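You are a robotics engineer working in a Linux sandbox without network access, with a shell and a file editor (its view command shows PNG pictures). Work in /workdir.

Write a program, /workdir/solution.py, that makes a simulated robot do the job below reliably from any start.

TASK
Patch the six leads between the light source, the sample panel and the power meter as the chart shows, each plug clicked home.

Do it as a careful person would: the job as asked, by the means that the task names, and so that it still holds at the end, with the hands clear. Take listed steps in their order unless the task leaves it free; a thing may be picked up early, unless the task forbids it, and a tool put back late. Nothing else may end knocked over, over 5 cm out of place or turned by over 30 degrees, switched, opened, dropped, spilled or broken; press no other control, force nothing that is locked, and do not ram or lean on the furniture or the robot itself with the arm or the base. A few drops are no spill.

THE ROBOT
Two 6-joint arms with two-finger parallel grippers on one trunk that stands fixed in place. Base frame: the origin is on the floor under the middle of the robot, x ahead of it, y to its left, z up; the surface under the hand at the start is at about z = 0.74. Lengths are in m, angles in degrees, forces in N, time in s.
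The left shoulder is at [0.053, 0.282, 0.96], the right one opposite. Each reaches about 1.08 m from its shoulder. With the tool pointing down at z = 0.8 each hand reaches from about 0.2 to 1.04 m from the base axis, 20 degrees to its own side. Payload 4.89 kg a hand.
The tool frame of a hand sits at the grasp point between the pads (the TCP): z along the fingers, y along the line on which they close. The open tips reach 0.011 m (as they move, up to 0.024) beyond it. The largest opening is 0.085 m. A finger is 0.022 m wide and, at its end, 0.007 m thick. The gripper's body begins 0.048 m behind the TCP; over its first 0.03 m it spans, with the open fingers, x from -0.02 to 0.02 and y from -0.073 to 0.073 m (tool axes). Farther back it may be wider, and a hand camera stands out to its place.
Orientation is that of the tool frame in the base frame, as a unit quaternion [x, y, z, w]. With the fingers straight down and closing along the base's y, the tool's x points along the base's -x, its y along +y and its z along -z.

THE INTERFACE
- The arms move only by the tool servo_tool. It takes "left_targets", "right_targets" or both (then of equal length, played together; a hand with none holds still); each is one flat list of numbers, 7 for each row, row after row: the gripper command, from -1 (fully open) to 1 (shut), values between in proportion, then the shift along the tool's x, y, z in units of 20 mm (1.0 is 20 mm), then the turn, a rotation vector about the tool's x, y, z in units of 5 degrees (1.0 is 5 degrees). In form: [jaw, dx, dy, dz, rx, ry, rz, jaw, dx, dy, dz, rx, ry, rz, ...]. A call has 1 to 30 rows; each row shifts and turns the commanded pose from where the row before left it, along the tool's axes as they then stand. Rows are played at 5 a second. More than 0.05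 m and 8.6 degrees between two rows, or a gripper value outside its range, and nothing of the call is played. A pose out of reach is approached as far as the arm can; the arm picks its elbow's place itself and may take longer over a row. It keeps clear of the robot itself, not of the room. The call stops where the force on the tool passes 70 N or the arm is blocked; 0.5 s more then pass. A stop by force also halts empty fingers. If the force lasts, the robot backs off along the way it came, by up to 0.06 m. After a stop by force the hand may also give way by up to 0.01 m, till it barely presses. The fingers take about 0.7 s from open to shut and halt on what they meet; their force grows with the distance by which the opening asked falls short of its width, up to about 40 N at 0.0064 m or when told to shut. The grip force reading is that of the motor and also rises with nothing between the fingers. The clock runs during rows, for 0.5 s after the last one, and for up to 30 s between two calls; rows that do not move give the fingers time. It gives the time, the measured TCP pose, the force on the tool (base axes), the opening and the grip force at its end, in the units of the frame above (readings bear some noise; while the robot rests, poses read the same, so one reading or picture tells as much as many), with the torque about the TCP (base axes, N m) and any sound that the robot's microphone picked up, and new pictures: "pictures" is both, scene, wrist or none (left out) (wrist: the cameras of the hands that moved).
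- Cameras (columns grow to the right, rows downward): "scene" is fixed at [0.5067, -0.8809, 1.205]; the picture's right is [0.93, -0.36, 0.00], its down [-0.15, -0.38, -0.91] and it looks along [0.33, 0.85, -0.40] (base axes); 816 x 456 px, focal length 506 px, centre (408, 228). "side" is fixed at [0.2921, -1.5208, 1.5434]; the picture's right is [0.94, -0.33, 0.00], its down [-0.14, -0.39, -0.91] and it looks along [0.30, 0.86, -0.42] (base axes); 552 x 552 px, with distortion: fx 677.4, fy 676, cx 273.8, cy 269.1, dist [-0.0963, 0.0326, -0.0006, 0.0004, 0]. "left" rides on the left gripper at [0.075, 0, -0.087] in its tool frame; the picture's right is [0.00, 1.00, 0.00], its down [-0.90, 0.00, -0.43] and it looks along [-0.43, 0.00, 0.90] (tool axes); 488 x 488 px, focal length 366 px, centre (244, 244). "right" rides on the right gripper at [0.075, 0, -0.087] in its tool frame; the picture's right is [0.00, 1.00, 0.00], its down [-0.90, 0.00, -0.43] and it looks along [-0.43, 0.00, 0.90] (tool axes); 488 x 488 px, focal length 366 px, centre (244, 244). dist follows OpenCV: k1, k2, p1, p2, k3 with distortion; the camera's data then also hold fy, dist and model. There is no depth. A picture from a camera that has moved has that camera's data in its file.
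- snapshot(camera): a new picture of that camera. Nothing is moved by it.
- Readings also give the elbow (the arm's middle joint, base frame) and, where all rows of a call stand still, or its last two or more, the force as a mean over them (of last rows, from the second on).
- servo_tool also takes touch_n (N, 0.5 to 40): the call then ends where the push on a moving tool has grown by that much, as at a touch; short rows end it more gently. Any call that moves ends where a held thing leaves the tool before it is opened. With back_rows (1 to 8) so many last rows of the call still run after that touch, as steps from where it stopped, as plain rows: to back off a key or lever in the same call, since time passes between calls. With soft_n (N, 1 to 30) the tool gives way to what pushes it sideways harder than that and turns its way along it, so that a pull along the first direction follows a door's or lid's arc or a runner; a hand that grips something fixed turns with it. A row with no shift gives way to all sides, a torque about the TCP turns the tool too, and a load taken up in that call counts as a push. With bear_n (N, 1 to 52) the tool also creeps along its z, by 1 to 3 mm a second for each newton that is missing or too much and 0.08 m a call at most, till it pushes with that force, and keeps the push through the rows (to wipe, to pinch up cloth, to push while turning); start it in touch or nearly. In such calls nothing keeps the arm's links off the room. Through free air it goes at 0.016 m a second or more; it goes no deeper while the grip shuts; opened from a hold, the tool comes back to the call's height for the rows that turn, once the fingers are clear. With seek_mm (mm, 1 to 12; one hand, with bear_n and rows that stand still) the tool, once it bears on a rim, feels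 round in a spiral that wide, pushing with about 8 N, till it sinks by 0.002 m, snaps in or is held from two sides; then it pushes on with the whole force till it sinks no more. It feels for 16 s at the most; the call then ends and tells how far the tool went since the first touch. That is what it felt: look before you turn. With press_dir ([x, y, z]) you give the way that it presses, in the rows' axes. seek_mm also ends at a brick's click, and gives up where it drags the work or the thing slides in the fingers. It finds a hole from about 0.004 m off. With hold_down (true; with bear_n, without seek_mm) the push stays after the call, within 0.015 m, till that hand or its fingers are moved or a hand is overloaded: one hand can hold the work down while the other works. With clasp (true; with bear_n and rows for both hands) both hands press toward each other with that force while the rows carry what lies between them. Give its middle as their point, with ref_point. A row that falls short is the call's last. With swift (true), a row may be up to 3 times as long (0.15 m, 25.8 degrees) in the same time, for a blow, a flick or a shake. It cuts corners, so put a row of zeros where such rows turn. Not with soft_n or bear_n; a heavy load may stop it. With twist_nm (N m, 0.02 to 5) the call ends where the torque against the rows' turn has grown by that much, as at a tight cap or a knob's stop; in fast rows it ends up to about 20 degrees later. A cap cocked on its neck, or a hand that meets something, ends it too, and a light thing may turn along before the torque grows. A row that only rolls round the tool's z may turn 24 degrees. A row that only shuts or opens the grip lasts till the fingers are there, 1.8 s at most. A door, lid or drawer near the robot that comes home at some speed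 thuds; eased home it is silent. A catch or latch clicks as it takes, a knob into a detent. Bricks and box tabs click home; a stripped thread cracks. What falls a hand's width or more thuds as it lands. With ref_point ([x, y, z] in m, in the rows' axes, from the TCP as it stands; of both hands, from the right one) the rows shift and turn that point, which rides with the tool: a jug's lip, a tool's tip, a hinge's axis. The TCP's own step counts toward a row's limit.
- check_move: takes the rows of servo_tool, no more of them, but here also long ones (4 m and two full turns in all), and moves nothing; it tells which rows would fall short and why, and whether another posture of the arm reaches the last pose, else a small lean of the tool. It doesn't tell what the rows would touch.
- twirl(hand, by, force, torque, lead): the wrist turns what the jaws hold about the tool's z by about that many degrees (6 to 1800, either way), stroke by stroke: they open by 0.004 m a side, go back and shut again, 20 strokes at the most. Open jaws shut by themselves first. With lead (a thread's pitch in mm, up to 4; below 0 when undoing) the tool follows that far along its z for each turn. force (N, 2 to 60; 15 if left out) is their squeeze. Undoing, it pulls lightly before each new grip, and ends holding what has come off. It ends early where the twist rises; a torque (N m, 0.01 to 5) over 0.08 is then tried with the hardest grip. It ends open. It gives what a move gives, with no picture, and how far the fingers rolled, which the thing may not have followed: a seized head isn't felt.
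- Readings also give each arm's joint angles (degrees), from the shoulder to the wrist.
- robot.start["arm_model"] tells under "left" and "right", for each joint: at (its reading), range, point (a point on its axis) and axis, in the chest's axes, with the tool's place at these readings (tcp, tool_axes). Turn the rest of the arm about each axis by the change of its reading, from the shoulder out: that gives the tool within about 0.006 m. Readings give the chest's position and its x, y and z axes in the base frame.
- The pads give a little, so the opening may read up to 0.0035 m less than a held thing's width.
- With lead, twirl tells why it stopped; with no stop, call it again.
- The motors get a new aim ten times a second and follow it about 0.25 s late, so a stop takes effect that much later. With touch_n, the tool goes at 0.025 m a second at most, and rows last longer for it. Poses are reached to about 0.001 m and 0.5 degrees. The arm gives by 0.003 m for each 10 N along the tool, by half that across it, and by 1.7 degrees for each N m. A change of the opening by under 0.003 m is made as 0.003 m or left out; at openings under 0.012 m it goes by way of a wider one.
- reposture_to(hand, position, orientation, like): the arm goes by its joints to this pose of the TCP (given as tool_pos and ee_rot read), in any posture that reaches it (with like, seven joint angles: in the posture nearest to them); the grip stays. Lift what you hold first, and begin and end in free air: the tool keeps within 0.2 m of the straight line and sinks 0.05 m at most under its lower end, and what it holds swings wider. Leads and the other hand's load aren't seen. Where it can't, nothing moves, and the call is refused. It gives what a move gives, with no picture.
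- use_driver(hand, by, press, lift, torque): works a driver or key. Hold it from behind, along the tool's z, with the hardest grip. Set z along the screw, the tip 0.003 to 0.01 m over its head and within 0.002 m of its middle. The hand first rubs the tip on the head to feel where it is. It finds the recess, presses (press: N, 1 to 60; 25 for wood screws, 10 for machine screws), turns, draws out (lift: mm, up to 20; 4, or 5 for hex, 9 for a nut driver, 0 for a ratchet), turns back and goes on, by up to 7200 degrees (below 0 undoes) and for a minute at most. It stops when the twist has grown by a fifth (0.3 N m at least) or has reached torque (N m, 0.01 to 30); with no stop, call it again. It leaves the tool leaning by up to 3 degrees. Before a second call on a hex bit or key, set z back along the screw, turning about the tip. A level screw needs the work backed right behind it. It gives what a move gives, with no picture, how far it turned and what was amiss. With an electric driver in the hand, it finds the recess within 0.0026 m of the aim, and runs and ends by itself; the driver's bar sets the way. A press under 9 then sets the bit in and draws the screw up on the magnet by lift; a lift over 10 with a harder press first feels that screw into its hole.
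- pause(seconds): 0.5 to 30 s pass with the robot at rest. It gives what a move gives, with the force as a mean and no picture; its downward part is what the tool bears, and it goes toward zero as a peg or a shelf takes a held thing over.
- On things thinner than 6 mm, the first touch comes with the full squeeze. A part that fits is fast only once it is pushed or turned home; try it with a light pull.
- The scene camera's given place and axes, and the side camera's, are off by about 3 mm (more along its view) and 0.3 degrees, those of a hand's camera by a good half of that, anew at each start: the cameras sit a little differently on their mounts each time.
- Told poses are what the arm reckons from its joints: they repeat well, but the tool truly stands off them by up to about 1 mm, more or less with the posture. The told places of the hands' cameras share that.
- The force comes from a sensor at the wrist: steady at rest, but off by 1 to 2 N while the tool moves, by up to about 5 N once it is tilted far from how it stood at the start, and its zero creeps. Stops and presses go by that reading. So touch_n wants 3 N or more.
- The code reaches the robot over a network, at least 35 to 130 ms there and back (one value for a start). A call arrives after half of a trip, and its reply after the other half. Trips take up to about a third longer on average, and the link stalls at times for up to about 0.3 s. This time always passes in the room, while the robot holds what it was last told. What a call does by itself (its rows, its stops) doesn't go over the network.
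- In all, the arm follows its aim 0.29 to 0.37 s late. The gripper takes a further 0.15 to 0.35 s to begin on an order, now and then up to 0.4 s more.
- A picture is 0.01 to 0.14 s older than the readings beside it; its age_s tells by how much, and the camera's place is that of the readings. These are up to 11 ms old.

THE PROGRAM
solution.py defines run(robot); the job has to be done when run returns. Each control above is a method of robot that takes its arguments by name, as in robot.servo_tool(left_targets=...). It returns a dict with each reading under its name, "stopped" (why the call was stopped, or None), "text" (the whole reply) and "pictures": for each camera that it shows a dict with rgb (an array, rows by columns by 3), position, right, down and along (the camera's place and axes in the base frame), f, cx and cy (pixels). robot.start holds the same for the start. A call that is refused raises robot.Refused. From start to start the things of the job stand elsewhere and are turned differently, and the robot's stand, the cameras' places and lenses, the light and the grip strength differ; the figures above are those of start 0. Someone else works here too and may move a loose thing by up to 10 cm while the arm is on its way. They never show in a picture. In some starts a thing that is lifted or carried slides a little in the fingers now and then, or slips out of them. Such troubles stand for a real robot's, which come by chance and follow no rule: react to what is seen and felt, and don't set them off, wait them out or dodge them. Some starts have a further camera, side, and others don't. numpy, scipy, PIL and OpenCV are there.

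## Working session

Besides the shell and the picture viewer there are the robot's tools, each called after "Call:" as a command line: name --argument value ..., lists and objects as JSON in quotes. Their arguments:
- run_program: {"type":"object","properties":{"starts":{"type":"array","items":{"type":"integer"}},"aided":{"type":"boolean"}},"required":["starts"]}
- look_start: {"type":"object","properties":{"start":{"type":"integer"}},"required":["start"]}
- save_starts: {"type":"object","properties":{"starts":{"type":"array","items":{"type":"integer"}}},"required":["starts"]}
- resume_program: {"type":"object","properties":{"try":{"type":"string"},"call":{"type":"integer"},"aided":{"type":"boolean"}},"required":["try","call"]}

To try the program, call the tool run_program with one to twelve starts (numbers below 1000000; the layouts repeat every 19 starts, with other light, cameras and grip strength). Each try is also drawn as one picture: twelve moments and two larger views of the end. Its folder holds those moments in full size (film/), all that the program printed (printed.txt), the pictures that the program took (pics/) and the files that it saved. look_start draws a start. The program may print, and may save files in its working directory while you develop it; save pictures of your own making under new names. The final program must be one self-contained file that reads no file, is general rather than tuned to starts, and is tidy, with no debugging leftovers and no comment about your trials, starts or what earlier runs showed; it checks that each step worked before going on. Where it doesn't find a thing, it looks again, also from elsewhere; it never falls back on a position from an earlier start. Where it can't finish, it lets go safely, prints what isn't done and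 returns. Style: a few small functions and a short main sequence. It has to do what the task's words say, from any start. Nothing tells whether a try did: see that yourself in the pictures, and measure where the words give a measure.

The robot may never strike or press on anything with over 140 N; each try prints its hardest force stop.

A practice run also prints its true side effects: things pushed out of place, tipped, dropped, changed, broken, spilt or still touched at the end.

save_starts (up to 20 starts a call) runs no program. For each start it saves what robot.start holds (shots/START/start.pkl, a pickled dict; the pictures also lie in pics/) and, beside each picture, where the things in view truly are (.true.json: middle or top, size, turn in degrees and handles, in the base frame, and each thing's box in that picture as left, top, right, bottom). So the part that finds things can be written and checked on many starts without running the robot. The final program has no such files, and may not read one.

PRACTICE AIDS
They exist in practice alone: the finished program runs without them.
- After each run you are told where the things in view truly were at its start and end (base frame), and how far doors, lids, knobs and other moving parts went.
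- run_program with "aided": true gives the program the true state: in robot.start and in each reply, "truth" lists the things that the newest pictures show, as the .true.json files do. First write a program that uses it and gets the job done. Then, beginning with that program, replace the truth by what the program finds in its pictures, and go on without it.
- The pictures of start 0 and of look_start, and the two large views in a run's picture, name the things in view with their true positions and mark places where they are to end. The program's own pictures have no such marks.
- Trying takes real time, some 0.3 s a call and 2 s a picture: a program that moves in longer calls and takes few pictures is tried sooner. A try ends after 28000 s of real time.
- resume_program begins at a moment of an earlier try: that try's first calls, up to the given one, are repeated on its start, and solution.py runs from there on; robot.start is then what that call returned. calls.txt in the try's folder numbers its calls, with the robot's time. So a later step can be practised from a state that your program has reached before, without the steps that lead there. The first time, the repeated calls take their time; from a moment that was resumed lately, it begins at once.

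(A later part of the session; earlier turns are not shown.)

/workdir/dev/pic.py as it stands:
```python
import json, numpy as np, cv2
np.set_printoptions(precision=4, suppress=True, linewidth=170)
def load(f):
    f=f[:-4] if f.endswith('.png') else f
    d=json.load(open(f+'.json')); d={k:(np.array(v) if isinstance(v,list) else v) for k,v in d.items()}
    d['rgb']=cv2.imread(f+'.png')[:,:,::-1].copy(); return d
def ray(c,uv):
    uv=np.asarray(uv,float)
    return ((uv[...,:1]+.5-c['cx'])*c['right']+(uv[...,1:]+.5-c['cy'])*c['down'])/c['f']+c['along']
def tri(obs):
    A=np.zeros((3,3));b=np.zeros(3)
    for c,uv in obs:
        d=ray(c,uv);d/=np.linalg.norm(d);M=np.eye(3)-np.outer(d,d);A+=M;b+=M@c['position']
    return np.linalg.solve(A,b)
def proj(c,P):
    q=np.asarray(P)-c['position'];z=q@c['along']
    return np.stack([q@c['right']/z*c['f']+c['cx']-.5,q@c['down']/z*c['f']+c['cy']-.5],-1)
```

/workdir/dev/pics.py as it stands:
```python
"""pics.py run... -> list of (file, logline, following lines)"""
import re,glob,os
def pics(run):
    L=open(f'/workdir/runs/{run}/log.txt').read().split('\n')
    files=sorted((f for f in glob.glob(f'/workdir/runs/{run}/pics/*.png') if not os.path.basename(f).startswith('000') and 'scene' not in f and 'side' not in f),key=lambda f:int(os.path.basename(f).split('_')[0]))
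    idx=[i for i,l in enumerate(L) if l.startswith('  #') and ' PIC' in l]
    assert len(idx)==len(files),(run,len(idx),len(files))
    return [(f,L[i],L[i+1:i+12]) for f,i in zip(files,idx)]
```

```bash
cd /workdir; cat dev/p3_job.py
```

```text
# ---------------------------------------------------------------- the station

@dataclass
class Port:
    name: str
    places: dict  # as each hand sees it
    yaw: float = 0.0
    colour: str = ""
    filled: bool = False
    clicked: bool = False

    @property
    def place(self):
        return np.mean(list(self.places.values()), axis=0)

    def ahead(self, hand, distance):
        """The point this far in front of the socket."""
        seen = self.places.get(hand.name, self.place)
        return np.r_[seen[:2], BENCH + PORT_HEIGHT] - distance * heading(self.yaw)


def group_sockets(seen):
    """The twelve ports from left to right, from each hand's sightings; None unless they make up the three boxes."""
    sideways = np.sort([place[1] for places in seen.values() for place in places])[::-1]
    groups = np.split(sideways, np.flatnonzero(np.diff(sideways) < -PORT_PITCH / 2) + 1)
    if len(groups) != len(PORT_NAMES):
        return None
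    ports = []
    for name, group in zip(PORT_NAMES, groups):
        near = {hand: [place for place in places if group[-1] <= place[1] <= group[0]] for hand, places in seen.items()}
        ports.append(Port(name, {hand: np.median(places, axis=0) for hand, places in near.items() if places}))
    for box in (ports[:3], ports[3:9], ports[9:]):
        row = box[0].place - box[-1].place
        if abs(np.linalg.norm(row) - PORT_PITCH * (len(box) - 1)) > 0.01:
            return None
        for port in box:
            port.yaw = np.degrees(np.arctan2(-row[0], row[1]))
    return ports


def find_ports(hands):
    """Look along the fronts of the boxes with both hands, from other distances too if need be."""
    seen = {hand.name: [] for hand in hands}
    for forward in (0.76, 0.81, 0.70):
        for hand in hands:
            alone(hand, hands).set_gap(WIDE)
            views = [hand.look((np.array([forward, hand.side * y - 0.08, 0.93]), (0.0, 35.0))) for y in (0.34, 0.19, 0.04)]
            calibrate(hand, views)
            seen[hand.name] += [place for view in views for place in find_sockets(view)]
        ports = group_sockets(seen)
        if ports:
            LOGV(*(f"{port.name} {port.yaw:.1f} {port.places}\n" for port in ports))  #DEV
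            return ports
    raise Stuck("the twelve sockets were not found")


def assign_colours(hand, ports):
    middle = np.mean([port.place for port in ports], axis=0)
    for back, aside, lean in ((0.13, 0.03, 65), (0.17, -0.06, 62), (0.17, 0.12, 62), (0.09, 0.0, 68), (0.22, 0.03, 70)):
        colours = read_chart(hand.look((np.array([middle[0] - back, middle[1] + aside, 1.0]), (0.0, lean))))
        if colours:
            for port, colour in zip(ports, colours):
                port.colour = colour
            return
    raise Stuck("the chart could not be read")


class Station:
    """The ports, what was last seen of the loose plugs in front of them, and what has been tried."""

    def __init__(self, ports):
        self.ports = ports
        self.face = min(port.place[0] for port in ports)
        self.middle = np.mean([port.place[1] for port in ports])
        self.plugs, self.maps, self.tried, self.last = [], [], [], None

    def open_ports(self, colour=None):
        return [port for port in self.ports if not port.filled and colour in (None, port.colour)]

    def others(self, plug):
        return [other for other in self.plugs if other.colour != plug.colour or other.distance(plug) > 0.015]

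    def tries(self, colour):
        return sum(grasp.part.colour == colour for grasp in self.tried)

    def map_around(self, view, place, size):
        return BenchMap(view, place[:2] - size, np.minimum(place[:2] + size, [self.face + 0.006, np.inf]))

    def loose_plugs(self, bench, colour):
        """The map's plugs of this colour, without those that sit in a port."""
        seated = [bench.view.meet(bench.view.pixels(port.place - 0.02 * heading(port.yaw)), bench.corner, UP)
                  for port in self.ports if port.filled and port.colour == colour]
        return [plug for plug in bench.plugs(colour) if all(np.linalg.norm(plug.place - spot) > 0.015 for spot in seated)]

    def survey(self, hand):
        """Find the loose plugs from above; look from further places as long as some are missing."""
        self.plugs, self.maps = [], []
        hand.set_gap(WIDE)
        for back, aside, roll in ((0.19, 0.0, 0), (0.19, 0.0, -22), (0.19, 0.0, 22), (0.28, 0.1 * hand.side, 0)):
            spot = np.array([self.face - back, self.middle + aside, 1.11])
            while not hand.reaches(spot, (0.0, 0.0, roll)):
                spot[1] += 0.02 * hand.side
            view = hand.look((spot, (0.0, 0.0, roll + np.degrees(np.arctan2(self.middle + aside - spot[1], 0.45)))))
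            self.maps.append(self.map_around(view, np.array([self.face, self.middle]), np.array([0.36, 0.55])))
            for colour in HUES:
                known = [plug for plug in self.plugs if plug.colour == colour]
                wanted = len(self.open_ports(colour)) - len(known)
                if wanted:
                    self.plugs += [plug for plug in self.loose_plugs(self.maps[-1], colour)
                                   if all(plug.distance(other) > 0.015 for other in known)][:wanted]
            if len(self.plugs) == len(self.open_ports()):
                break
        LOGV("survey", *(f"{p.colour[0]}({p.place[0]:.3f},{p.place[1]:.3f},{p.yaw:.0f},{p.score:.1f})" for p in self.plugs))  #DEV

    def has_room(self, grasp, loose=()):
        """Whether the gripper fits there beside the boxes, the seated plugs and these loose ones."""
        position, angles = grasp.pose(0.0)
        points = position + (GRIPPER + np.sign(GRIPPER) * [0.0, (grasp.gap - STRADDLE) / 2, 0.0]) @ frame(*angles).T
        hit = (points[:, 0] > self.face - 0.0015) & (points[:, 2] < BENCH + BOX_HEIGHT)
        for port in self.ports:
            offset = points - port.place
            hit |= port.filled & (offset[:, 0] > -0.055) & (np.abs(offset[:, 1]) < 0.012) & (offset[:, 2] < 0.009)
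        for plug in loose:
            along, across, above = np.array([heading(plug.yaw), heading(plug.yaw + 90.0), UP]) @ (points - plug.place).T
            half = np.interp(along, [-0.025, -0.012, -0.01, PLUG_TIP], [0.002, 0.004, 0.007, 0.007], 0.0, 0.0)
            hit |= (np.abs(across) < half) & (above < 0.8 * half)
        return not hit.any()

    def fitted(self, hand, grasp, loose, spare):
        """The grasp, rolled just enough away from the boxes; None if it has no room or is out of reach."""
        for roll in range(0, grasp.most_roll + 1, 3):
            rolled = replace(grasp, roll=-roll * np.sign(grasp.yaw))
            if self.has_room(rolled, loose):
                return rolled if all(hand.reaches(*rolled.pose(height), spare) for height in (0.0, HOVER)) else None
        return None

    def best_grasp(self, hand, plug, grasps, spare=0.0):
        """The most promising of these grasps that the hand can make; what failed in the same place counts against one."""
        def failures(grasp):
            return sum(old.along == grasp.along and old.part.distance(grasp.part) < 0.008 for old in self.tried)

        ranked = sorted((replace(grasp, cost=grasp.cost + 1.3 * failures(grasp)) for grasp in grasps), key=lambda grasp: grasp.cost)
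        return next(filter(None, (self.fitted(hand, grasp, self.others(plug), spare) for grasp in ranked)), None)

    def best_spot(self, plug, spots, usable, effort=1.0):
        """The clearest and nearest of these places for the plug, among those that are usable."""
        def cost(spot):
            patch = spot.points(np.arange(-35, 40, 3), np.arange(-18, 19, 3))
            patch = patch[np.linalg.norm(patch - plug.moved(0.004).place, axis=1) > 0.02]
            return (2 * max(bench.values(bench.vivid, patch).mean() for bench in self.maps) + effort * spot.distance(plug)
                    + abs(wrap(spot.yaw - plug.yaw)) / 1000 + 0.3 * sum(spot.distance(other) < 0.05 for other in others))

        others = self.others(plug)
        on_bench = [spot for spot in spots if 0.06 < self.face - spot.place[0] < BENCH_DEPTH - 0.055]
        return next((spot for spot in sorted(on_bench, key=cost) if self.has_room(by_housing(spot), others) and usable(spot)), None)

    def free_spot(self, plug, hands, yaws):
        """A clear place for a held plug where all these hands can take it."""
        spots = [replace(plug, place=np.array([self.face - back, self.middle + aside, plug.place[2]]), yaw=yaw)
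                 for back in np.arange(0.08, 0.215, 0.015) for aside in np.arange(-0.34, 0.35, 0.02) for yaw in yaws]
        spot = self.best_spot(plug, spots, lambda spot: all(hand.reaches(*by_housing(spot).pose(HOVER), 0.015) for hand in hands))
        return spot or replace(plug, place=np.r_[self.face - 0.15, plug.place[1:]])


# ---------------------------------------------------------------- handling loose plugs

def close_look(hand, station, plug, grasp):
    """The plug as seen from just above it (None if it is no longer there), and the map around it."""
    over = replace(grasp, part=plug)
    hand.set_gap(STRADDLE)
    bench = station.map_around(hand.look(over.pose(HOVER + 0.05), over.pose(HOVER)), plug.place, 0.08)
    same = [seen for seen in station.loose_plugs(bench, plug.colour) if seen.distance(plug) < 0.02]
    LOGV("close", *(f"({p.place[0]:.4f},{p.place[1]:.4f},{p.yaw:.1f},{p.score:.2f},{bench.crossed(p)})" for p in same))  #DEV
    return (same[0] if same else None), bench


def take(hand, grasp, level):
    """Feel for the bench astride the part and shut the fingers this high over it; whether they hold it then."""
    slope = abs(np.sin(np.radians(grasp.roll)))
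    turning = [(hand.position + 0.06 * UP, hand.angles), grasp.pose(HOVER + 0.06)] * int(abs(grasp.yaw - hand.angles[0]) > 25)
    hand.set_gap(grasp.gap)
    hand.move(*turning, grasp.pose(HOVER), grasp.pose(HOVER if grasp.roll else 0.02))
    hand.move(grasp.pose(-0.003), touch_n=4)
    landed = hand.position[2] - grasp.pose(0.0)[0][2]
    LOGV("touch", round(landed * 1000, 1))  #DEV
    if landed < 0.006:
        hand.move(grasp.pose(max(level - slope * (grasp.gap / 2 + FINGER_THICK), landed + 0.0005) - 0.003 * slope))
        hand.grip(0.0)
        LOGV("gap", round(hand.gap * 1000, 1))  #DEV
    return hand.holds


def let_go(hand, station, gap=STRADDLE + 0.002):
    """Open the fingers and draw them out toward the ports, so that a loop that lies round one of them goes slack."""
    hand.grip(gap)
    out = hand.position - 0.05 * frame(hand.angles[0], 0.0, hand.angles[2])[:, 2]
    clear = np.array([np.clip(station.face - 0.1, out[0] - 0.04, out[0] + 0.07), out[1], max(BENCH + 0.17, out[2])])
    hand.ease((out, hand.angles), (clear if hand.reaches(clear, hand.angles) else np.r_[out[:2], clear[2]], hand.angles))


def lifted(hand, station):
    """The first pose of a carry: above the seated plugs and away from the boxes."""
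    return np.array([min(hand.position[0], station.face - 0.07), hand.position[1], BENCH + CARRY]), hand.angles


def pull_clear(hand, station, bench, plug):
    """Draw the held plug out from under cables that lie over its nose or its boot."""
    start, forward, ahead = hand.position, heading(plug.yaw), by_housing(plug.moved(0.05))
    if bench.strangers(plug, (19, 29), [-2, 0, 2]) > 0.08:
        LOGV("back out")  #DEV
        hand.ease((start + 0.002 * UP - 0.033 * forward, hand.angles))
    if (bench.strangers(plug, (-60, -7), [-2, 0, 2]) > 0.025 and ahead.part.place[0] < station.face - 0.06
            and station.has_room(ahead) and hand.reaches(*ahead.pose(0.0))):
        LOGV("draw on")  #DEV
        hand.ease((hand.position + 0.01 * UP, hand.angles), (start + 0.012 * UP + 0.05 * forward, hand.angles))


def lay_down(hand, station, hold, spot):
    tip = spot.moved(PLUG_TIP).place
    path = [hold.pose(tip + height * UP, spot.yaw) for height in (0.08, 0.014)]
    hand.ease(lifted(hand, station), *path)
    hand.move(hold.pose(tip - 0.003 * UP, spot.yaw), touch_n=3)
    let_go(hand, station)
    station.last = spot


def put_back(hand, station):
    """Give way to what pulls at the hand, and set down whatever its fingers hold, clear of the boxes."""
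    pull = np.linalg.norm(hand.force)
    if pull > 6.0:
        hand.shift(0.03 * hand.force / pull, touch_n=SNAG)
    if hand.holds:
        hand.shift([min(0.0, station.face - 0.115 - hand.position[0]), 0.0, 0.0], touch_n=15)
        hand.shift(UP * (BENCH + FINGERTIP - hand.position[2]), touch_n=3)
    let_go(hand, station)


def slide(hand, hands, station, plug, grasp, crossed):
    """Slide a plug along the bench to a place nearby where it can be picked up, out from under a cable if need be."""
    def usable(spot):
        end, outward = grasp.carried(plug, spot), np.sign(grasp.along) * heading(grasp.part.yaw)
        return (any(other.reaches(*by_housing(spot).pose(HOVER), 0.015) for other in hands)
                and hand.reaches(*end.pose(HOVER)) and station.has_room(end)
                and end.part.place[0] > station.face - BENCH_DEPTH + 0.015
                and (not crossed and grasp.along > -0.03 or (end.part.place - grasp.part.place) @ outward > 0.04))

    spots = [replace(plug, place=plug.place + by * heading(way), yaw=yaw) for by in (0.02, 0.032, 0.045, 0.06, 0.08, 0.11)
             for way in range(0, 360, 20) for yaw in {plug.yaw, np.clip(plug.yaw, -95.0, 95.0)}]
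    spot = station.best_spot(plug, spots, usable, effort=6.0)
    LOGV("slide", spot and f"({spot.place[0]:.3f},{spot.place[1]:.3f},{spot.yaw:.0f})")  #DEV
    if spot:
        if take(hand, grasp, 0.003 if grasp.along > -0.03 else 0.0):
            height = hand.position[2] - grasp.pose(0.0)[0][2] + 0.002
            hand.move(grasp.pose(height), grasp.carried(plug, spot).pose(height), step=0.006, touch_n=12)
            station.last = spot
        let_go(hand, station, grasp.gap + 0.002)


def roll_flat(hand, station, plug):
    """Take a plug that lies on its side by its upper edge, and tip it over in a clear place."""
    hand.grip(STRADDLE)
    hand.shift(0.004 * UP)
    hand.grip(0.0)
    station.last = spot = station.free_spot(plug, [hand], [0.0])
    spot.place[0] = min(spot.place[0], station.face - 0.11)
    angles = (0.0, LEAN, 48.0 * (-1) ** station.tries(plug.colour))
    foot = spot.place - frame(*angles) @ [0.0, 0.0, FINGERTIP]
    hand.ease(lifted(hand, station), (foot + 0.07 * UP, angles[:2]), (foot + 0.03 * UP, angles))
    hand.move((foot, angles), touch_n=3)
    hand.shift(0.002 * UP)
    hand.grip(PLUG_HEIGHT + 0.005)
    hand.move((hand.position - 0.02 * hand.axes[:, 2], angles), (hand.position + 0.09 * UP, angles[:2]), step=0.01)


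# ---------------------------------------------------------------- plugging in

def press_home(hand, station, port):
    """Push a plug that sticks in its socket the rest of the way, with the fingers behind its housing."""
    behind = port.ahead(hand, 0.056) - 0.003 * UP - frame(port.yaw, LEAN) @ [0.0, 0.0, FINGERTIP]
    hand.set_gap(STRADDLE)
    hand.move((behind + 0.07 * UP, (port.yaw, LEAN)), (behind + 0.02 * UP, (port.yaw, LEAN)))
    hand.move((behind, (port.yaw, LEAN)), touch_n=6)
    hand.grip(0.009)
    hand.shift(0.032 * heading(port.yaw), step=0.002, touch_n=40)
    hand.shift(-(0.003 if hand.reply["stopped"] else 0.018) * heading(port.yaw))
    port.clicked = port.clicked or "snap" in hand.heard
    let_go(hand, station)


def push_in(hand, hold, port, seek):
    """Feed the held plug into the socket and push, harder each time, till it latches; how deep its tip is then."""
    def tip():
        return hand.position + hand.axes @ hold.point(PLUG_TIP)

    def depth():
        return (tip() - port.ahead(hand, 0.0)) @ forward

    forward = heading(port.yaw)
    hand.move(*(hold.pose(port.ahead(hand, distance), port.yaw) for distance in (0.013, -0.007)), step=0.003, touch_n=12)
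    LOGV("fed", round(depth() * 1000, 1))  #DEV
    if -0.004 < depth() < 0.003:
        hand.play([[0.0] * 6] * 3, bear_n=10, seek_mm=seek, press_dir=(forward @ hand.axes).tolist())
        LOGV("sought", round(depth() * 1000, 1))  #DEV
    for goal in (0.017, 0.0215, 0.026):
        if depth() < 0.002 or "snap" in hand.heard:
            break
        hand.move(hold.pose(tip() + (goal - depth()) * forward, port.yaw), step=0.003, touch_n=40)
        LOGV("pushed", port.name, hand.heard, round(depth() * 1000, 1))  #DEV
        if not hand.reply["stopped"]:
            hand.shift((depth() - goal) * forward)
    return depth()


def insert(hand, station, hold, port):
    """Carry the held plug to its port and click it home; lay it down again if it won't go in."""
    waiting = port.ahead(hand, 0.03) + 0.02 * UP
    path = [lifted(hand, station), hold.pose(waiting - 0.025 * heading(port.yaw) + 0.02 * UP, port.yaw)]
    for seek in (4, 7):
        hand.ease(*path, hold.pose(waiting, port.yaw))
        seen = measure_hold(hand, hand.look(), port.colour, hold)
        if not seen or not seen.fit_to_insert():
            break
        hold, hand.heard = seen, ""
        port.filled = push_in(hand, hold, port, seek) > 0.007 or "snap" in hand.heard
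        if port.filled:
            port.clicked = "snap" in hand.heard
            let_go(hand, station)
            if not port.clicked:
                LOGV("press home")  #DEV
                press_home(hand, station, port)
            return
        path = [(hand.position - 0.025 * heading(port.yaw), hand.angles)]
    lying = Plug(port.colour, np.r_[hand.position[:2], BENCH + PLUG_HEIGHT / 2], port.yaw)
    lay_down(hand, station, hold, station.free_spot(lying, [hand], [0.0]))


def inspect(hands, station):
    """Look at the seated plugs: press home one that stands out, and count a port as open if its plug is gone."""
    for box in (station.ports[:3], station.ports[3:6], station.ports[6:9], station.ports[9:]):
        hand = alone(max(hands, key=lambda hand: hand.side * (box[1].place[1] + 0.07)), hands)
        hand.set_gap(WIDE)
        view = hand.look((box[1].ahead(hand, 0.07) + 0.12 * UP, (0.0, 25.0)))
        maps = colour_maps(view.rgb)
        for port in box:
            top = Plug(port.colour, port.ahead(hand, 0.0) + UP * PLUG_HEIGHT / 2, port.yaw)
            front, body = (map_coordinates(maps[port.colour], view.pixels(top.points(np.arange(*span), [-3, 0, 3])).T[::-1], order=1).mean()
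                           for span in ((-7, -3), (-27, -11)))
            LOGV("inspect", port.name, round(front, 2), round(body, 2))  #DEV
            if body < 0.3:
                port.filled = port.clicked = False
            elif front < 0.3 or not port.clicked:
                port.filled, hand.heard = True, ""
                press_home(hand, station, port)


# ---------------------------------------------------------------- the job

def serves(hand, port):
    return hand.reaches(port.place + [-0.02, 0.0, 0.03], (port.yaw, LEAN))


def choose(station, hands):
    """The next plug, its port, the hand and the grasp, or None.

    First comes a plug that was just moved, then those at the bench's edge and beside the boxes, then lead by lead
    from the front, since the loop of a lead sweeps over what lies before it.
    """
    def direct(plug, port, hands):
        return any(hand.reaches(*by_housing(plug).pose(HOVER)) and serves(hand, port) for hand in hands)

    options = []
    for plug in station.plugs:
        others, ports, clearance = station.others(plug), station.open_ports(plug.colour), station.face - plug.place[0]
        grasps = max(station.maps, key=lambda bench: bench.match(plug)).grasps(plug)
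        slipping = station.face - plug.moved(-0.09).place[0] > BENCH_DEPTH
        urgency = (clearance < 0.09) * (1.0 - 9 * clearance) + 0.8 * slipping + clearance
        if station.last and station.last.colour == plug.colour:
            urgency += 0.15 + 0.9 * (station.last.distance(plug) < 0.03)
        for hand in hands:
            grasp = station.tries(plug.colour) < MOST_TRIES and station.best_grasp(hand, plug, grasps, spare=0.007)
            for port in ports if grasp else ():
                buried = sum(other.place[0] > station.face - 0.1 and abs(other.place[1] - port.place[1]) < 0.04 for other in others)
                relays = (not serves(hand, port)) + sum(not direct(mate, rest, hands) for mate in others if mate.colour == plug.colour
                                                        for rest in ports if rest is not port)
                cost = (0.1 * grasp.cost + 0.08 * bool(grasp.along) + 0.25 * buried + 0.08 * relays + 0.05 * abs(plug.place[1] - port.place[1])
                        + 0.1 * max(station.tries(plug.colour) - 6, 0) - 0.02 * hand.side * plug.place[1] - urgency)
                options.append((cost, plug, port, hand, grasp))
    return min(options, key=lambda option: option[0])[1:] if options else None


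def deliver(hand, hands, station, bench, plug, port, square):
    """Plug in the plug just taken, or lay it where it can be taken better; take it back if its cable catches."""
    hold = Hold((plug.place - hand.position) @ hand.axes * [1, 0, 1], hand.angles[1])
    try:
        pull_clear(hand, station, bench, plug)
        if square and serves(hand, port):
            insert(hand, station, hold, port)
            station.last = station.last or replace(plug, place=port.place)
        else:
            LOGV("relay")  #DEV
            takers = [hand] if serves(hand, port) else hands
            lay_down(hand, station, hold, station.free_spot(plug, takers, [plug.yaw, plug.yaw / 2, 0.0]))
    except Interrupted as trouble:
        LOGV("snag", trouble)  #DEV
        if not hand.holds:
            raise
        lay_down(hand, station, hold, station.free_spot(plug, [hand], [plug.yaw]))


def work_on(station, hands, plug, port, hand, grasp):
    """One step toward patching a port: free the plug, turn it flat, hand it on or plug it in."""
    LOGV("JOB", plug.colour, port.name, hand.name, round(grasp.along, 3), grasp.roll)  #DEV
    alone(hand, hands)
    planned, bench, station.last = grasp, None, None
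    if grasp.along > -0.03:
        plug, bench = close_look(hand, station, plug, grasp)
        grasp = plug and station.best_grasp(hand, plug, bench.grasps(plug))
    station.tried.append(grasp or planned)
    if not grasp:
        return
    LOGV("grasp", round(grasp.along, 3), grasp.roll)  #DEV
    if grasp.along:
        slide(hand, hands, station, plug, grasp, bench and bench.crossed(plug))
    elif not take(hand, grasp, 0.0035) or not PLUG_HEIGHT - 0.001 < hand.gap < PLUG_WIDTH + 0.003:
        let_go(hand, station)
    elif hand.gap < PLUG_WIDTH - 0.001:
        LOGV("roll")  #DEV
        roll_flat(hand, station, plug)
    else:
        deliver(hand, hands, station, bench, plug, port, square=not grasp.roll and hand.gap < PLUG_WIDTH + 0.00067)


def recover(hand, station):
    for _ in range(5):
        with suppress(Interrupted):
            return put_back(hand, station)
    raise Stuck(f"the {hand.name} hand is caught")


def patch_all(station, hands):
    """Work on the open ports for as long as a plug can be found and reached, and check the result."""
    hand, checks = hands[1], 0
    for _ in range(MOST_STEPS):
        try:
            job = None
            if station.open_ports():
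                station.survey(alone(hand, hands))
                job = choose(station, hands)
            if job:
                hand = job[2]
                work_on(station, hands, *job)
                continue
            inspect(hands, station)
            checks += 1
            if checks == 3 or not station.open_ports():
                return
        except Interrupted as trouble:
            LOGV("interrupted", trouble)  #DEV
            recover(trouble.hand, station)


def run(robot):
    hands, ports = [Hand(robot, "left"), Hand(robot, "right")], []
    try:
        ports = find_ports(hands)
        assign_colours(hands[1], ports)
        patch_all(Station(ports), hands)
    except (Stuck, Interrupted) as trouble:
        print("Stopped:", trouble)
    for hand in hands:
        with suppress(Interrupted):
            hand.set_gap(max(hand.gap, STRADDLE))
            hand.park()
    missing = [port.name for port in ports if not port.clicked] if ports else PORT_NAMES
    print("Not patched: " + ", ".join(missing) if missing else "All six leads are patched.")
```

```bash
cd /workdir; cat dev/devlog.py dev/dbg_tail.py dev/build.sh dev/lg.sh; ls runs; python3 dev/jx.py runs/017* 2>&1 | cut -c1-220 | head -150
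```

```text
np.set_printoptions(precision=4, suppress=True, linewidth=200)
_LOGFILE = open('log.txt', 'w')
def LOGV(*a):
    print(*a, file=_LOGFILE, flush=True)
def LOG(hand, n, options):
    r = hand.reply
    extra = [l for l in r['text'].split('\n') if not l.startswith(('left', 'right', 'chest', 't:'))]
    LOG.calls += 1
    LOGV(f"  #{LOG.calls} t={r['t']} {hand.name[0]} n={n} p={hand.position} a={hand.angles.round(1)} f={hand.force} g={hand.gap*1000:.1f}",
          {k: v for k, v in options.items() if k != 'press_dir'} or '', 'PIC' if r.get('pictures') else '',
          ' | '.join(e.replace('the force on the tool changed by as much as was asked; the commanded pose now lies on the row\'s line, as far along as the tool got','TOUCH')[:260] for e in extra), r.get('heard') or '')
    if r.get('pictures') and r.get('truth'):
        import json; print(json.dumps([LOG.calls, r['truth']], default=lambda a: np.asarray(a).tolist()), file=_TRUTH, flush=True)
LOG.calls = 0
_TRUTH = open('truth.jsonl', 'w')


def run(robot):
    hand = Hand(robot, "left"); hand.camera = np.array([75.4877, -0.0249, -87.7796]) / 1000
    hand.look((np.array([0.6661, -0.0507, 1.11]), (0.0, 0.0)))
    plug = Plug("yellow", np.array([0.6613, 0.1518, 0.7455]), 75.1)
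    grasp = by_housing(plug)
    hand.set_gap(STRADDLE)
    hand.look(grasp.pose(HOVER + 0.05), grasp.pose(HOVER))
    take(hand, grasp, 0.0035)
    hand.look()
    hand.carry((np.array([0.6731, 0.1966, 0.7801]), (75.5, 10.0)), (np.array([0.6731, 0.1966, 0.83]), (75.5, 10.0)), (np.array([0.7899, 0.2549, 0.83]), (0.0, 10.0)))
    hand.look()
    hand.move((np.array([0.80, 0.2549, 0.81]), (0.0, 10.0)))
    hand.look()
    robot.snapshot(camera='scene')
cd /workdir && cat dev/p1_core.py dev/p2_plugs.py dev/p3_job.py dev/devlog.py > solution.py && python3 -c "compile(open('solution.py').read(),'s','exec')"
# usage: lg.sh rundir from to
awk -v a=$2 -v b=$3 '/^  #/{n=substr($1,2)+0} n>=a&&n<=b' runs/$1/log.txt | sed -e 's/stopped in row \([0-9]*\) ([a-z]* hand)/STOP\1/' -e 's/  */ /g' | sed "s,stops so far: [0-9]*\, the hardest at [0-9]* N,," | cut -c1-${4:-230}
002_start0
003_start0
004_start0
005_start0
006_start0
007_start0
008_start0
009_start1
009_start13
009_start17
009_start3
009_start4
009_start6
009_start7
009_start9
010_start0
010_start1
010_start3
010_start4
011_start1
011_start3
011_start6
011_start7
012_start12
012_start17
012_start3
012_start6
013_start10
013_start12
013_start17
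013_start2
013_start3
013_start5
013_start6
013_start8
014_start11
014_start14
014_start15
014_start16
014_start18
014_start19
014_start20
014_start23
014_start26
014_start31
014_start36
014_start55
015_start19
016_start20
017_start19
017_start20
017_start40
017_start41
017_start42
017_start43
017_start44
017_start46
017_start47
017_start48
017_start50
017_start51
Traceback (most recent call last):
  File "/workdir/dev/jx.py", line 5, in <module>
    L=open(f'/workdir/runs/{run}/log.txt').read().split('\n'); jobs=[]; n=0; t=0; miss=None
      ~~~~^^^^^^^^^^^^^^^^^^^^^^^^^^^^^^^^
FileNotFoundError: [Errno 2] No such file or directory: '/workdir/runs/runs/017_start19/log.txt'
```

```bash
cd /workdir; sh dev/lg.sh 017_start51 366 402 200; cat dev/jx.py; nproc; free -g
```

```text
 #366 t=904.0 r n=1 p=[ 0.8395 -0.4123 0.8291] a=[ 0.2 10.3 -0. ] f=[ 0.1 0.5 -0.1] g=14.4 {'touch_n': 9.0} 
 #367 t=905.0 r n=2 p=[ 0.8395 -0.4124 0.8292] a=[ 0.1 10.3 -0. ] f=[ 0.1 0.7 -0.1] g=14.4 PIC 
hold green [290. 343.5] [0.3823 0.1307 1.4833] [-0.1168 0.0503] foreign 0.000 blunt 0.00
 #368 t=909.1 r n=16 p=[ 0.8747 -0.4127 0.8085] a=[ 0.1 11.4 -0. ] f=[-6.5 -0.3 2.4] g=14.4 {'touch_n': 12} 
fed 5.9
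 #369 t=910.6 r n=4 p=[ 0.8812 -0.4126 0.809 ] a=[-0.1 10.7 0.1] f=[-21.3 -0.2 5.3] g=14.4 {'touch_n': 40} heard: snap snap
pushed Y snap 12.1
 #370 t=911.5 r n=1 p=[ 0.881 -0.4127 0.8087] a=[ 0. 11.4 0.1] f=[-4.8 0.5 1.6] g=14.4 
 #371 t=913.2 r n=1 p=[ 0.881 -0.4127 0.8087] a=[ 0. 11.4 0.1] f=[ 0.4 0.4 -0.1] g=21.3 
 #372 t=915.9 r n=2 p=[ 0.8815 -0.413 0.8579] a=[ 0. 11.4 0.1] f=[ 0.4 -0.1 -0.4] g=21.3 {'touch_n': 9.0} 
 #373 t=919.4 r n=2 p=[ 0.8414 -0.4123 0.9099] a=[ 0. 11.4 0.1] f=[ 1.3 0. -0.7] g=21.3 {'touch_n': 9.0} 
 #374 t=922.1 r n=10 p=[ 0.7128 -0.149 1.1085] a=[-0.1 0.3 -0.1] f=[-0.1 -0.2 -0.6] g=84.7 PIC 
survey r(0.789,-0.058,-32,0.6) r(0.774,-0.035,-23,0.5) o(0.802,-0.330,-36,0.5)
JOB red 2 OUT right -0.024 -0.0
 #375 t=925.4 r n=10 p=[ 0.7728 -0.0357 0.8331] a=[-22.5 0. -0.1] f=[0.2 0. 0. ] g=19.4 PIC 
close (0.7740,-0.0353,-23.4,0.62,True)
grasp -0.024 -0.0
slide (0.744,0.017,-23)
 #376 t=927.7 r n=3 p=[ 0.7516 -0.0258 0.784 ] a=[-23.1 -0.1 -0.1] f=[0.2 0. 0. ] g=14.1 
 #377 t=929.4 r n=1 p=[ 0.752 -0.0254 0.7669] a=[-23.7 -0.1 -0.2] f=[ 0. -0.3 1.5] g=14.4 {'touch_n': 4} STOP1: TOUCH 
touch 3.2
 #378 t=930.4 r n=1 p=[ 0.7514 -0.0263 0.767 ] a=[-23.7 -0.2 0.4] f=[0. 0.7 1. ] g=14.1 
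 #379 t=931.6 r n=1 p=[ 0.7515 -0.0262 0.77 ] a=[-23.1 0. 0.4] f=[-0.9 0.2 6.5] g=1.5 
gap 1.5
 #380 t=934.2 r n=12 p=[ 0.7391 -0.0028 0.7696] a=[-23.8 0.4 -0.3] f=[ 2.7 -6.6 1.2] g=1.5 {'touch_n': 12} STOP9: TOUCH 
 #381 t=936.4 r n=1 p=[ 0.7399 -0.0041 0.77 ] a=[-23.9 0.7 -0.6] f=[0.4 0. 0. ] g=16.3 
 #382 t=939.1 r n=2 p=[ 0.7379 -0.0011 0.8186] a=[-23.9 0.1 -0.1] f=[ 0.4 -0.5 -0.4] g=16.3 {'touch_n': 9.0} 
 #383 t=944.5 r n=4 p=[ 0.805 -0.0036 0.91 ] a=[-23.9 0.2 -0.5] f=[-0.1 -0.3 -0.6] g=16.3 {'touch_n': 9.0} 
 #384 t=946.9 r n=8 p=[ 0.714 -0.1503 1.11 ] a=[ 0.2 0.5 -0. ] f=[ 0.3 0.1 -0.3] g=84.7 PIC 
 #385 t=949.2 r n=5 p=[ 0.7146 -0.1501 1.1098] a=[ 0.1 -0.1 -22.1] f=[ 0.3 -0.4 -0.4] g=84.7 PIC 
 #386 t=951.7 r n=8 p=[ 0.7145 -0.151 1.1103] a=[-0.1 0.1 22.1] f=[ 0.2 0.2 -0.1] g=84.7 PIC 
 #387 t=953.7 r n=5 p=[ 0.6242 -0.2496 1.1106] a=[-0.2 -0.1 0.1] f=[ 0.2 0.3 -0.2] g=84.7 PIC 
survey r(0.783,-0.040,1,0.6) o(0.802,-0.330,-36,0.5)
JOB red 2 OUT right -0.024 0.0
 #388 t=957.2 r n=12 p=[ 0.7825 -0.0396 0.8321] a=[ 1.6 -0. -0.2] f=[ 0. -0.5 0. ] g=19.8 PIC 
close (0.7826,-0.0396,1.1,0.76,True)
grasp -0.024 0.0
slide (0.743,-0.109,1)
 #389 t=958.7 r n=3 p=[ 0.7581 -0.0401 0.7838] a=[1.1 0.1 0.3] f=[ 0. -0.5 0.2] g=14.4 
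 #390 t=960.5 r n=1 p=[ 0.7586 -0.0407 0.7641] a=[ 1.1 -0. -0.2] f=[ 0.4 -0.1 0.3] g=14.4 {'touch_n': 4} STOP1: TOUCH 
touch 0.4
 #391 t=961.4 r n=1 p=[ 0.7588 -0.0396 0.7667] a=[ 1.1 -0. -0.2] f=[ 0.2 0. -0.2] g=14.4 
 #392 t=962.7 r n=1 p=[ 0.7588 -0.0397 0.7669] a=[ 1.1 -0. -0.2] f=[ 0.1 0.3 -0.3] g=8.4 
gap 8.4
 #393 t=966.8 r n=15 p=[ 0.718 -0.1093 0.7683] a=[ 1.1 -0.2 0.3] f=[ 0. 0. -0.1] g=8.4 {'touch_n': 12} 
 #394 t=968.5 r n=1 p=[ 0.7181 -0.1094 0.7683] a=[ 1.1 -0.2 0.3] f=[ 0.1 0.2 -0.3] g=16.0 
 #395 t=971.2 r n=2 p=[ 0.7177 -0.11 0.8186] a=[ 1.1 -0.2 0.3] f=[-0.1 -0.3 -0.5] g=15.6 {'touch_n': 9.0} heard: thud, thud thud, thud
 #396 t=976.5 r n=4 p=[ 0.7887 -0.1095 0.9104] a=[ 1.1 -0.2 0.3] f=[ 0. -0.3 0. ] g=15.6 {'touch_n': 9.0} 
 #397 t=978.6 r n=7 p=[ 0.7139 -0.1498 1.1091] a=[ 0.1 0.2 -0.1] f=[ 0.2 0.1 -0.4] g=85.1 PIC 
 #398 t=980.6 r n=5 p=[ 0.7142 -0.1501 1.1106] a=[ 0.2 -0.3 -21.8] f=[ 0.2 -0.3 -0.7] g=85.1 PIC 
 #399 t=983.1 r n=8 p=[ 0.7142 -0.1508 1.1097] a=[ 0.1 0. 21.8] f=[ 0. 0.3 -0.2] g=85.1 PIC 
 #400 t=985.8 r n=5 p=[ 0.6249 -0.249 1.11 ] a=[-0.2 -0. 0. ] f=[ 0. -0.1 -0.1] g=85.1 PIC 
survey o(0.802,-0.330,-36,0.5)
JOB orange B right 0.031 -0.0
 #401 t=988.9 r n=11 p=[ 0.8023 -0.3301 0.834 ] a=[-35.5 -0.1 -0.1] f=[ 0.2 -0.6 -0.2] g=19.4 PIC 
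close (0.8018,-0.3300,-35.1,0.60,False)
grasp 0.031 -0.0
slide (0.777,-0.351,-35)
 #402 t=990.4 r n=3 p=[ 0.8273 -0.3481 0.7841] a=[-35.1 0. 0.4] f=[ 0.2 -0.5 0.4] g=16.3 
"""jx.py [-a] RUN... : the jobs that were not plain"""
import sys,re,numpy as np
args=sys.argv[1:]; every='-a' in args; args=[a for a in args if a!='-a']
for run in args:
    L=open(f'/workdir/runs/{run}/log.txt').read().split('\n'); jobs=[]; n=0; t=0; miss=None
    for i,l in enumerate(L):
        if l.startswith('  #'):
            n=int(l.split()[0][1:]); t=l.split()[1]
            if jobs and "'touch_n': 9.0" in l and 'TOUCH' in l:
                jobs[-1].append(f"tug#{n}({np.linalg.norm(np.array(re.search(r'f=.(.*?)]',l)[1].split(),float)):.0f})")
            if jobs and 'passed its limit' in l: jobs[-1].append(f"FORCE#{n}("+re.search(r'limit at (\d+)',l)[1]+")")
            if jobs and 'left the tool' in l: jobs[-1].append(f"LOST#{n}")
            if jobs and 'thud' in l: jobs[-1].append("thud")
            continue
        w=l.split()
        if not w: continue
        if w[0]=='survey':
            left=12-sum('OK' in j or any(x.startswith('pushed') and 'snap' in x for x in j) for j in jobs)
            if len(w)-1!=left and jobs: jobs[-1].append(f"[seen {len(w)-1}/{left}]")
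        elif w[0]=='JOB': jobs.append([f"#{n} {w[1]} {''.join(w[2:-3])} {w[-3][0]}"]); plan=(float(w[-2]),float(w[-1]))
        elif not jobs: continue
        elif w[0]=='close':
            if len(w)==1: jobs[-1].append('NOTSEEN')
            else:
                v=w[1].strip('()').split(','); jobs[-1].append(f"({float(v[0]):.2f},{float(v[1]):.2f},{float(v[2]):.0f}"+(f" s{v[3]}" if float(v[3])<0.6 else '')+(' X' if v[4]=='True' else '')+')')
        elif w[0]=='grasp':
            a,r=float(w[1]),float(w[2])
            if a or r: jobs[-1].append({0:'housing',-0.024:'boot',0.031:'nose'}.get(a,f'cable{a*-1000:.0f}')+(f'/{r:.0f}' if r else ''))
        elif w[0]=='slide': w[1]=='None' and jobs[-1].append('NOSPOT')
        elif w[0]=='touch': float(w[1])>=5 and jobs[-1].append('land'+w[1])
        elif w[0]=='gap': (not 14.1<float(w[1])<14.67) and jobs[-1].append('g'+w[1])
        elif w[0]=='hold':
            f,b=float(w[-3]),float(w[-1])
            if f>0.05 or b>0.3: jobs[-1].append(f'hold!f{f:.2f}b{b:.2f}')
        elif w[0]=='fed': (not 3<float(w[1])<8) and jobs[-1].append('fed'+w[1])
        elif w[0]=='pushed': jobs[-1].append('OK' if 'snap' in l else 'push'+w[-1])
        elif w[0]=='inspect': min(map(float,w[-2:]))<0.8 and jobs[-1].append(l)
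        elif w[0] in('snag','interrupted'): jobs[-1].append(w[0].upper())
        elif w[0] in('back','draw'): jobs[-1].append(w[0])
        else: jobs[-1].append(l[:40])
    print(f"== {run}: {len(jobs)} jobs, {t}, {open(f'/workdir/runs/{run}/printed.txt').read().strip()[-120:]}")
    for j in jobs:
        rest=[x for x in j[2:] if x not in('OK','relay','back','draw','g0') and not re.fullmatch(r'(boot|housing|nose)(/-?\d+)?|g(7\.[5-9]|8\.[0-6]|11\.[3-8]|14\.[6-9]|15\.[0-3])',x)]
        if every or rest or len(j)<3 or 'X' in j[1] or ' s' in j[1] or not j[1].startswith('('): print(' ',' '.join(j))
2
               total        used        free      shared  buff/cache   available
Mem:               3           0           3           0           0           3
Swap:              0           0           0
```

```bash
cd /workdir; python3 dev/jx.py 017_start20 017_start40 017_start42 017_start43 017_start44 017_start46 017_start47 017_start48 017_start50 2>&1 | cut -c1-200
```

```text
== 017_start20: 17 jobs, t=763.1, All six leads are patched.
  #229 red Z r (0.71,0.03,-109 X) boot g8.8
== 017_start40: 22 jobs, t=888.7, All six leads are patched.
  #102 blue X r (0.66,-0.25,85) land11.5
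  #211 green 1OUT r (0.72,-0.34,73) fed2.8 sought 9.5 OK
  #239 blue X r (0.66,-0.23,88) land11.3
  #256 blue X r (0.65,-0.21,91) fed0.1 sought 6.6 OK
  #273 yellow 2IN l (0.66,0.02,-96 X) boot g8.3
== 017_start42: 21 jobs, t=944.4, All six leads are patched.
  #10 orange B l (0.87,-0.16,82) nose/-27 g0.0
  #146 yellow A l (0.67,0.06,-91) hold!f0.55b0.00
== 017_start43: 19 jobs, t=830.6, All six leads are patched.
  #173 red Z r (0.71,0.01,-80 X) boot g8.4
  #254 blue X r (0.71,-0.07,146 X) boot g8.4 tug#263(7)
  #265 blue X r (0.73,-0.08,102) draw tug#274(3) tug#275(4) tug#276(3) tug#277(4) tug#278(6) tug#279(6) SNAG tug#281(7) tug#282(7) tug#283(7) tug#284(8) tug#285(7) tug#286(8) INTERRUPTED
== 017_start44: 24 jobs, t=885.2, All six leads are patched.
  #196 green Y r (0.73,-0.28,116) land8.4
  #231 purple 3IN r (0.76,-0.08,-103 X) boot g8.4
  #257 red 2OUT r (0.77,-0.17,-58) land6.8
  #264 red 2OUT r (0.76,-0.17,-60 X) nose g11.6
  #274 red 2OUT r (0.80,-0.20,-61 s0.59 X) boot land8.3
  #281 red 2OUT r (0.80,-0.20,-60 s0.56 X) nose land10.9
  #288 red 2OUT r (0.80,-0.20,-58 s0.53 X) nose g11.6
  #298 red 2OUT r (0.79,-0.27,-53 X) nose g11.6
  #308 red 2OUT r (0.78,-0.31,-64) draw fed1.6 sought 8.3 push12.0
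== 017_start46: 20 jobs, t=818.9, All six leads are patched.
  #111 purple 3IN r (0.78,-0.06,-64) g14.0 LOST#117 SNAG tug#118(2)
  #174 green Y r (0.71,-0.27,65) draw hold!f0.73b0.00
  #241 red Z r (0.73,0.08,-68 X) boot g8.3
  #267 orange B r (0.75,-0.16,79 X) boot g7.9
== 017_start47: 38 jobs, t=1337.8, All six leads are patched.
  #105 green Y r (0.77,-0.16,-1) land8.1
  #289 red Z r (0.68,-0.12,-92) nose g13.6
  #299 red Z r (0.70,-0.12,-94) nose g13.1
  #309 red Z r (0.68,-0.12,-96) nose g13.1
  #349 red Z r cable76 g0.0
  #357 green Y r (0.77,-0.16,5 s0.54 X) boot land6.9
  #364 green Y r cable61 g1.9
  #430 red Z r (0.67,-0.14,-116) g14.7 relay LOST#436 SNAG INTERRUPTED
== 017_start48: 15 jobs, t=693.2, All six leads are patched.
  #10 purple C l (0.81,-0.09,-73) housing/12 g15.2 relay [seen 11/12]
  #70 orange 1IN r (0.77,-0.26,69) fed1.7 sought 7.2 OK
== 017_start50: 15 jobs, t=688.2, All six leads are patched.
```

```bash
cd /workdir; cat dev/sn.py; python3 dev/sn.py 017_start51 1.0 3 0,0,488,400 374 375 384; ls runs/017_start51 runs/017_start51/film
```

```text
"""sn.py RUN scale cols crop n n n : chosen wrist pictures"""
import sys,cv2,numpy as np
sys.path.insert(0,'/workdir/dev')
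from pics import pics
run,sc,cols=sys.argv[1],float(sys.argv[2]),int(sys.argv[3]); c=[int(v) for v in sys.argv[4].split(',')] if sys.argv[4]!='-' else [0,0,488,488]
P=[(int(l.split()[0][1:]),f,nx) for f,l,nx in pics(run)]; T=[]
for want in map(int,sys.argv[5:]):
    n,f,nx=next(p for p in P if p[0]>=want)
    im=cv2.resize(cv2.imread(f)[c[1]:c[3],c[0]:c[2]],None,fx=sc,fy=sc,interpolation=cv2.INTER_AREA if sc<1 else cv2.INTER_CUBIC)[::-1,::-1].copy()
    cv2.putText(im,f'#{n} '+nx[0][:6],(2,11),0,.45,(255,255,0),1); T.append(im)
h,w=T[0].shape[:2]; M=np.zeros((-(-len(T)//cols)*h,cols*w,3),np.uint8)
for k,i in enumerate(T): M[k//cols*h:k//cols*h+h,k%cols*w:k%cols*w+w]=i
cv2.imwrite('/workdir/dev/a.png',M)
runs/017_start51:
calls.txt
film
film.png
log.txt
pics
printed.txt
solution.py
truth.jsonl

runs/017_start51/film:
00_0s.png
01_48s.png
02_103s.png
03_146s.png
04_233s.png
05_366s.png
06_567s.png
07_747s.png
08_928s.png
09_1085s.png
10_1338s.png
11_1595s.png
```

View /workdir/dev/a.png

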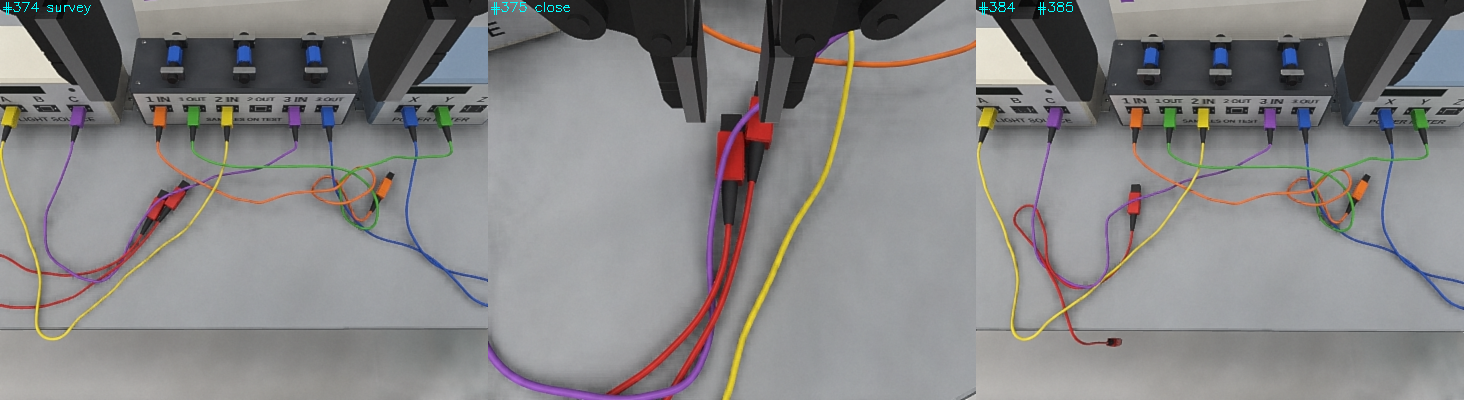

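```bash
cd /workdir; cat dev/g.py dev/off.py dev/pics.py; ls shots | head -30; ls runs/017_start50/pics | head -20; python3 -c "import mujoco" ; for r in 20 40 42 43 44 46 47 48 50 41 19 51; do echo $r $(grep -c '^relay' runs/017_start$r/log.txt) $(grep -c '^slide' runs/017_start$r/log.txt) $(grep -c '^JOB' runs/017_start$r/log.txt); done
```

```text
import sys, cv2, numpy as np
# usage: g.py cols scale crop files...
cols, scale = int(sys.argv[1]), float(sys.argv[2]); crop = None if sys.argv[3]=='-' else [int(v) for v in sys.argv[3].split(',')]
ims=[]
for f in sys.argv[4:]:
    im=cv2.imread(f)
    if crop: im=im[crop[1]:crop[3],crop[0]:crop[2]]
    im=cv2.resize(im,None,fx=scale,fy=scale,interpolation=cv2.INTER_CUBIC if scale>1 else cv2.INTER_AREA)
    cv2.putText(im,f.split('/')[-1][:-4],(4,14),0,0.45,(0,0,255),1); ims.append(im)
while len(ims)%cols: ims.append(ims[0]*0)
cv2.imwrite('dev/a.png',np.vstack([np.hstack(ims[k:k+cols]) for k in range(0,len(ims),cols)]))
import sys, glob, pickle, json, time, os, re
sys.path.insert(0,'/workdir/dev')
from pic import load
from pics import pics
os.chdir('/tmp'); exec(open('/workdir/solution.py').read()); os.chdir('/workdir')
def LOGV(*a): print(*a)
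class Rb: start=pickle.load(open('/workdir/shots/0/start.pkl','rb'))
def nums(s): return np.array([float(x) for x in s.replace(',',' ').split()])
def state(line):
    h=Hand(Rb,'left' if line.split()[2]=='l' else 'right')
    h.position=nums(re.search(r'p=\[(.*?)\]',line)[1]); h.axes=frame(*nums(re.search(r'a=\[(.*?)\]',line)[1])); return h
def shifts(run):
    L=[l for l in open(f'/workdir/runs/{run}/log.txt') if l.startswith('fingers')]
    S={n:nums(re.findall(r'\[(.*?)\]',l)[-1])/1000 for n,l in zip(('left','right'),L)}
    if int(run[:3])<14:
        P=pics(run)
        for n,k in (('left',2),('right',5)):
            h=state(P[k][1]); p=load(P[k][0]); S[n]=(np.array(p['position'])+S[n]@np.array([p[q] for q in ('right','down','along')])-h.position)@h.axes
    return S
def views(run):
    S=shifts(run)
    for f,l,nx in pics(run):
        h=state(l); yield f,h,View(load(f),h.position+h.axes@S[h.name]),nx
"""pics.py run... -> list of (file, logline, following lines)"""
import re,glob,os
def pics(run):
    L=open(f'/workdir/runs/{run}/log.txt').read().split('\n')
    files=sorted((f for f in glob.glob(f'/workdir/runs/{run}/pics/*.png') if not os.path.basename(f).startswith('000') and 'scene' not in f and 'side' not in f),key=lambda f:int(os.path.basename(f).split('_')[0]))
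    idx=[i for i,l in enumerate(L) if l.startswith('  #') and ' PIC' in l]
    assert len(idx)==len(files),(run,len(idx),len(files))
    return [(f,L[i],L[i+1:i+12]) for f,i in zip(files,idx)]
0
1
10
11
12
13
14
15
16
17
18
2
3
4
5
6
7
8
9
000_left.json
000_left.png
000_right.json
000_right.png
000_scene.json
000_scene.png
000_side.json
000_side.png
002_left.json
002_left.png
004_left.json
004_left.png
005_left.json
005_left.png
008_right.json
008_right.png
009_right.json
009_right.png
011_right.json
011_right.png
20 2 3 17
40 3 5 22
42 4 4 21
43 2 4 19
44 2 8 24
46 2 4 20
47 14 11 38
48 2 1 15
50 1 2 15
41 5 7 26
19 3 16 46
51 2 16 44
```

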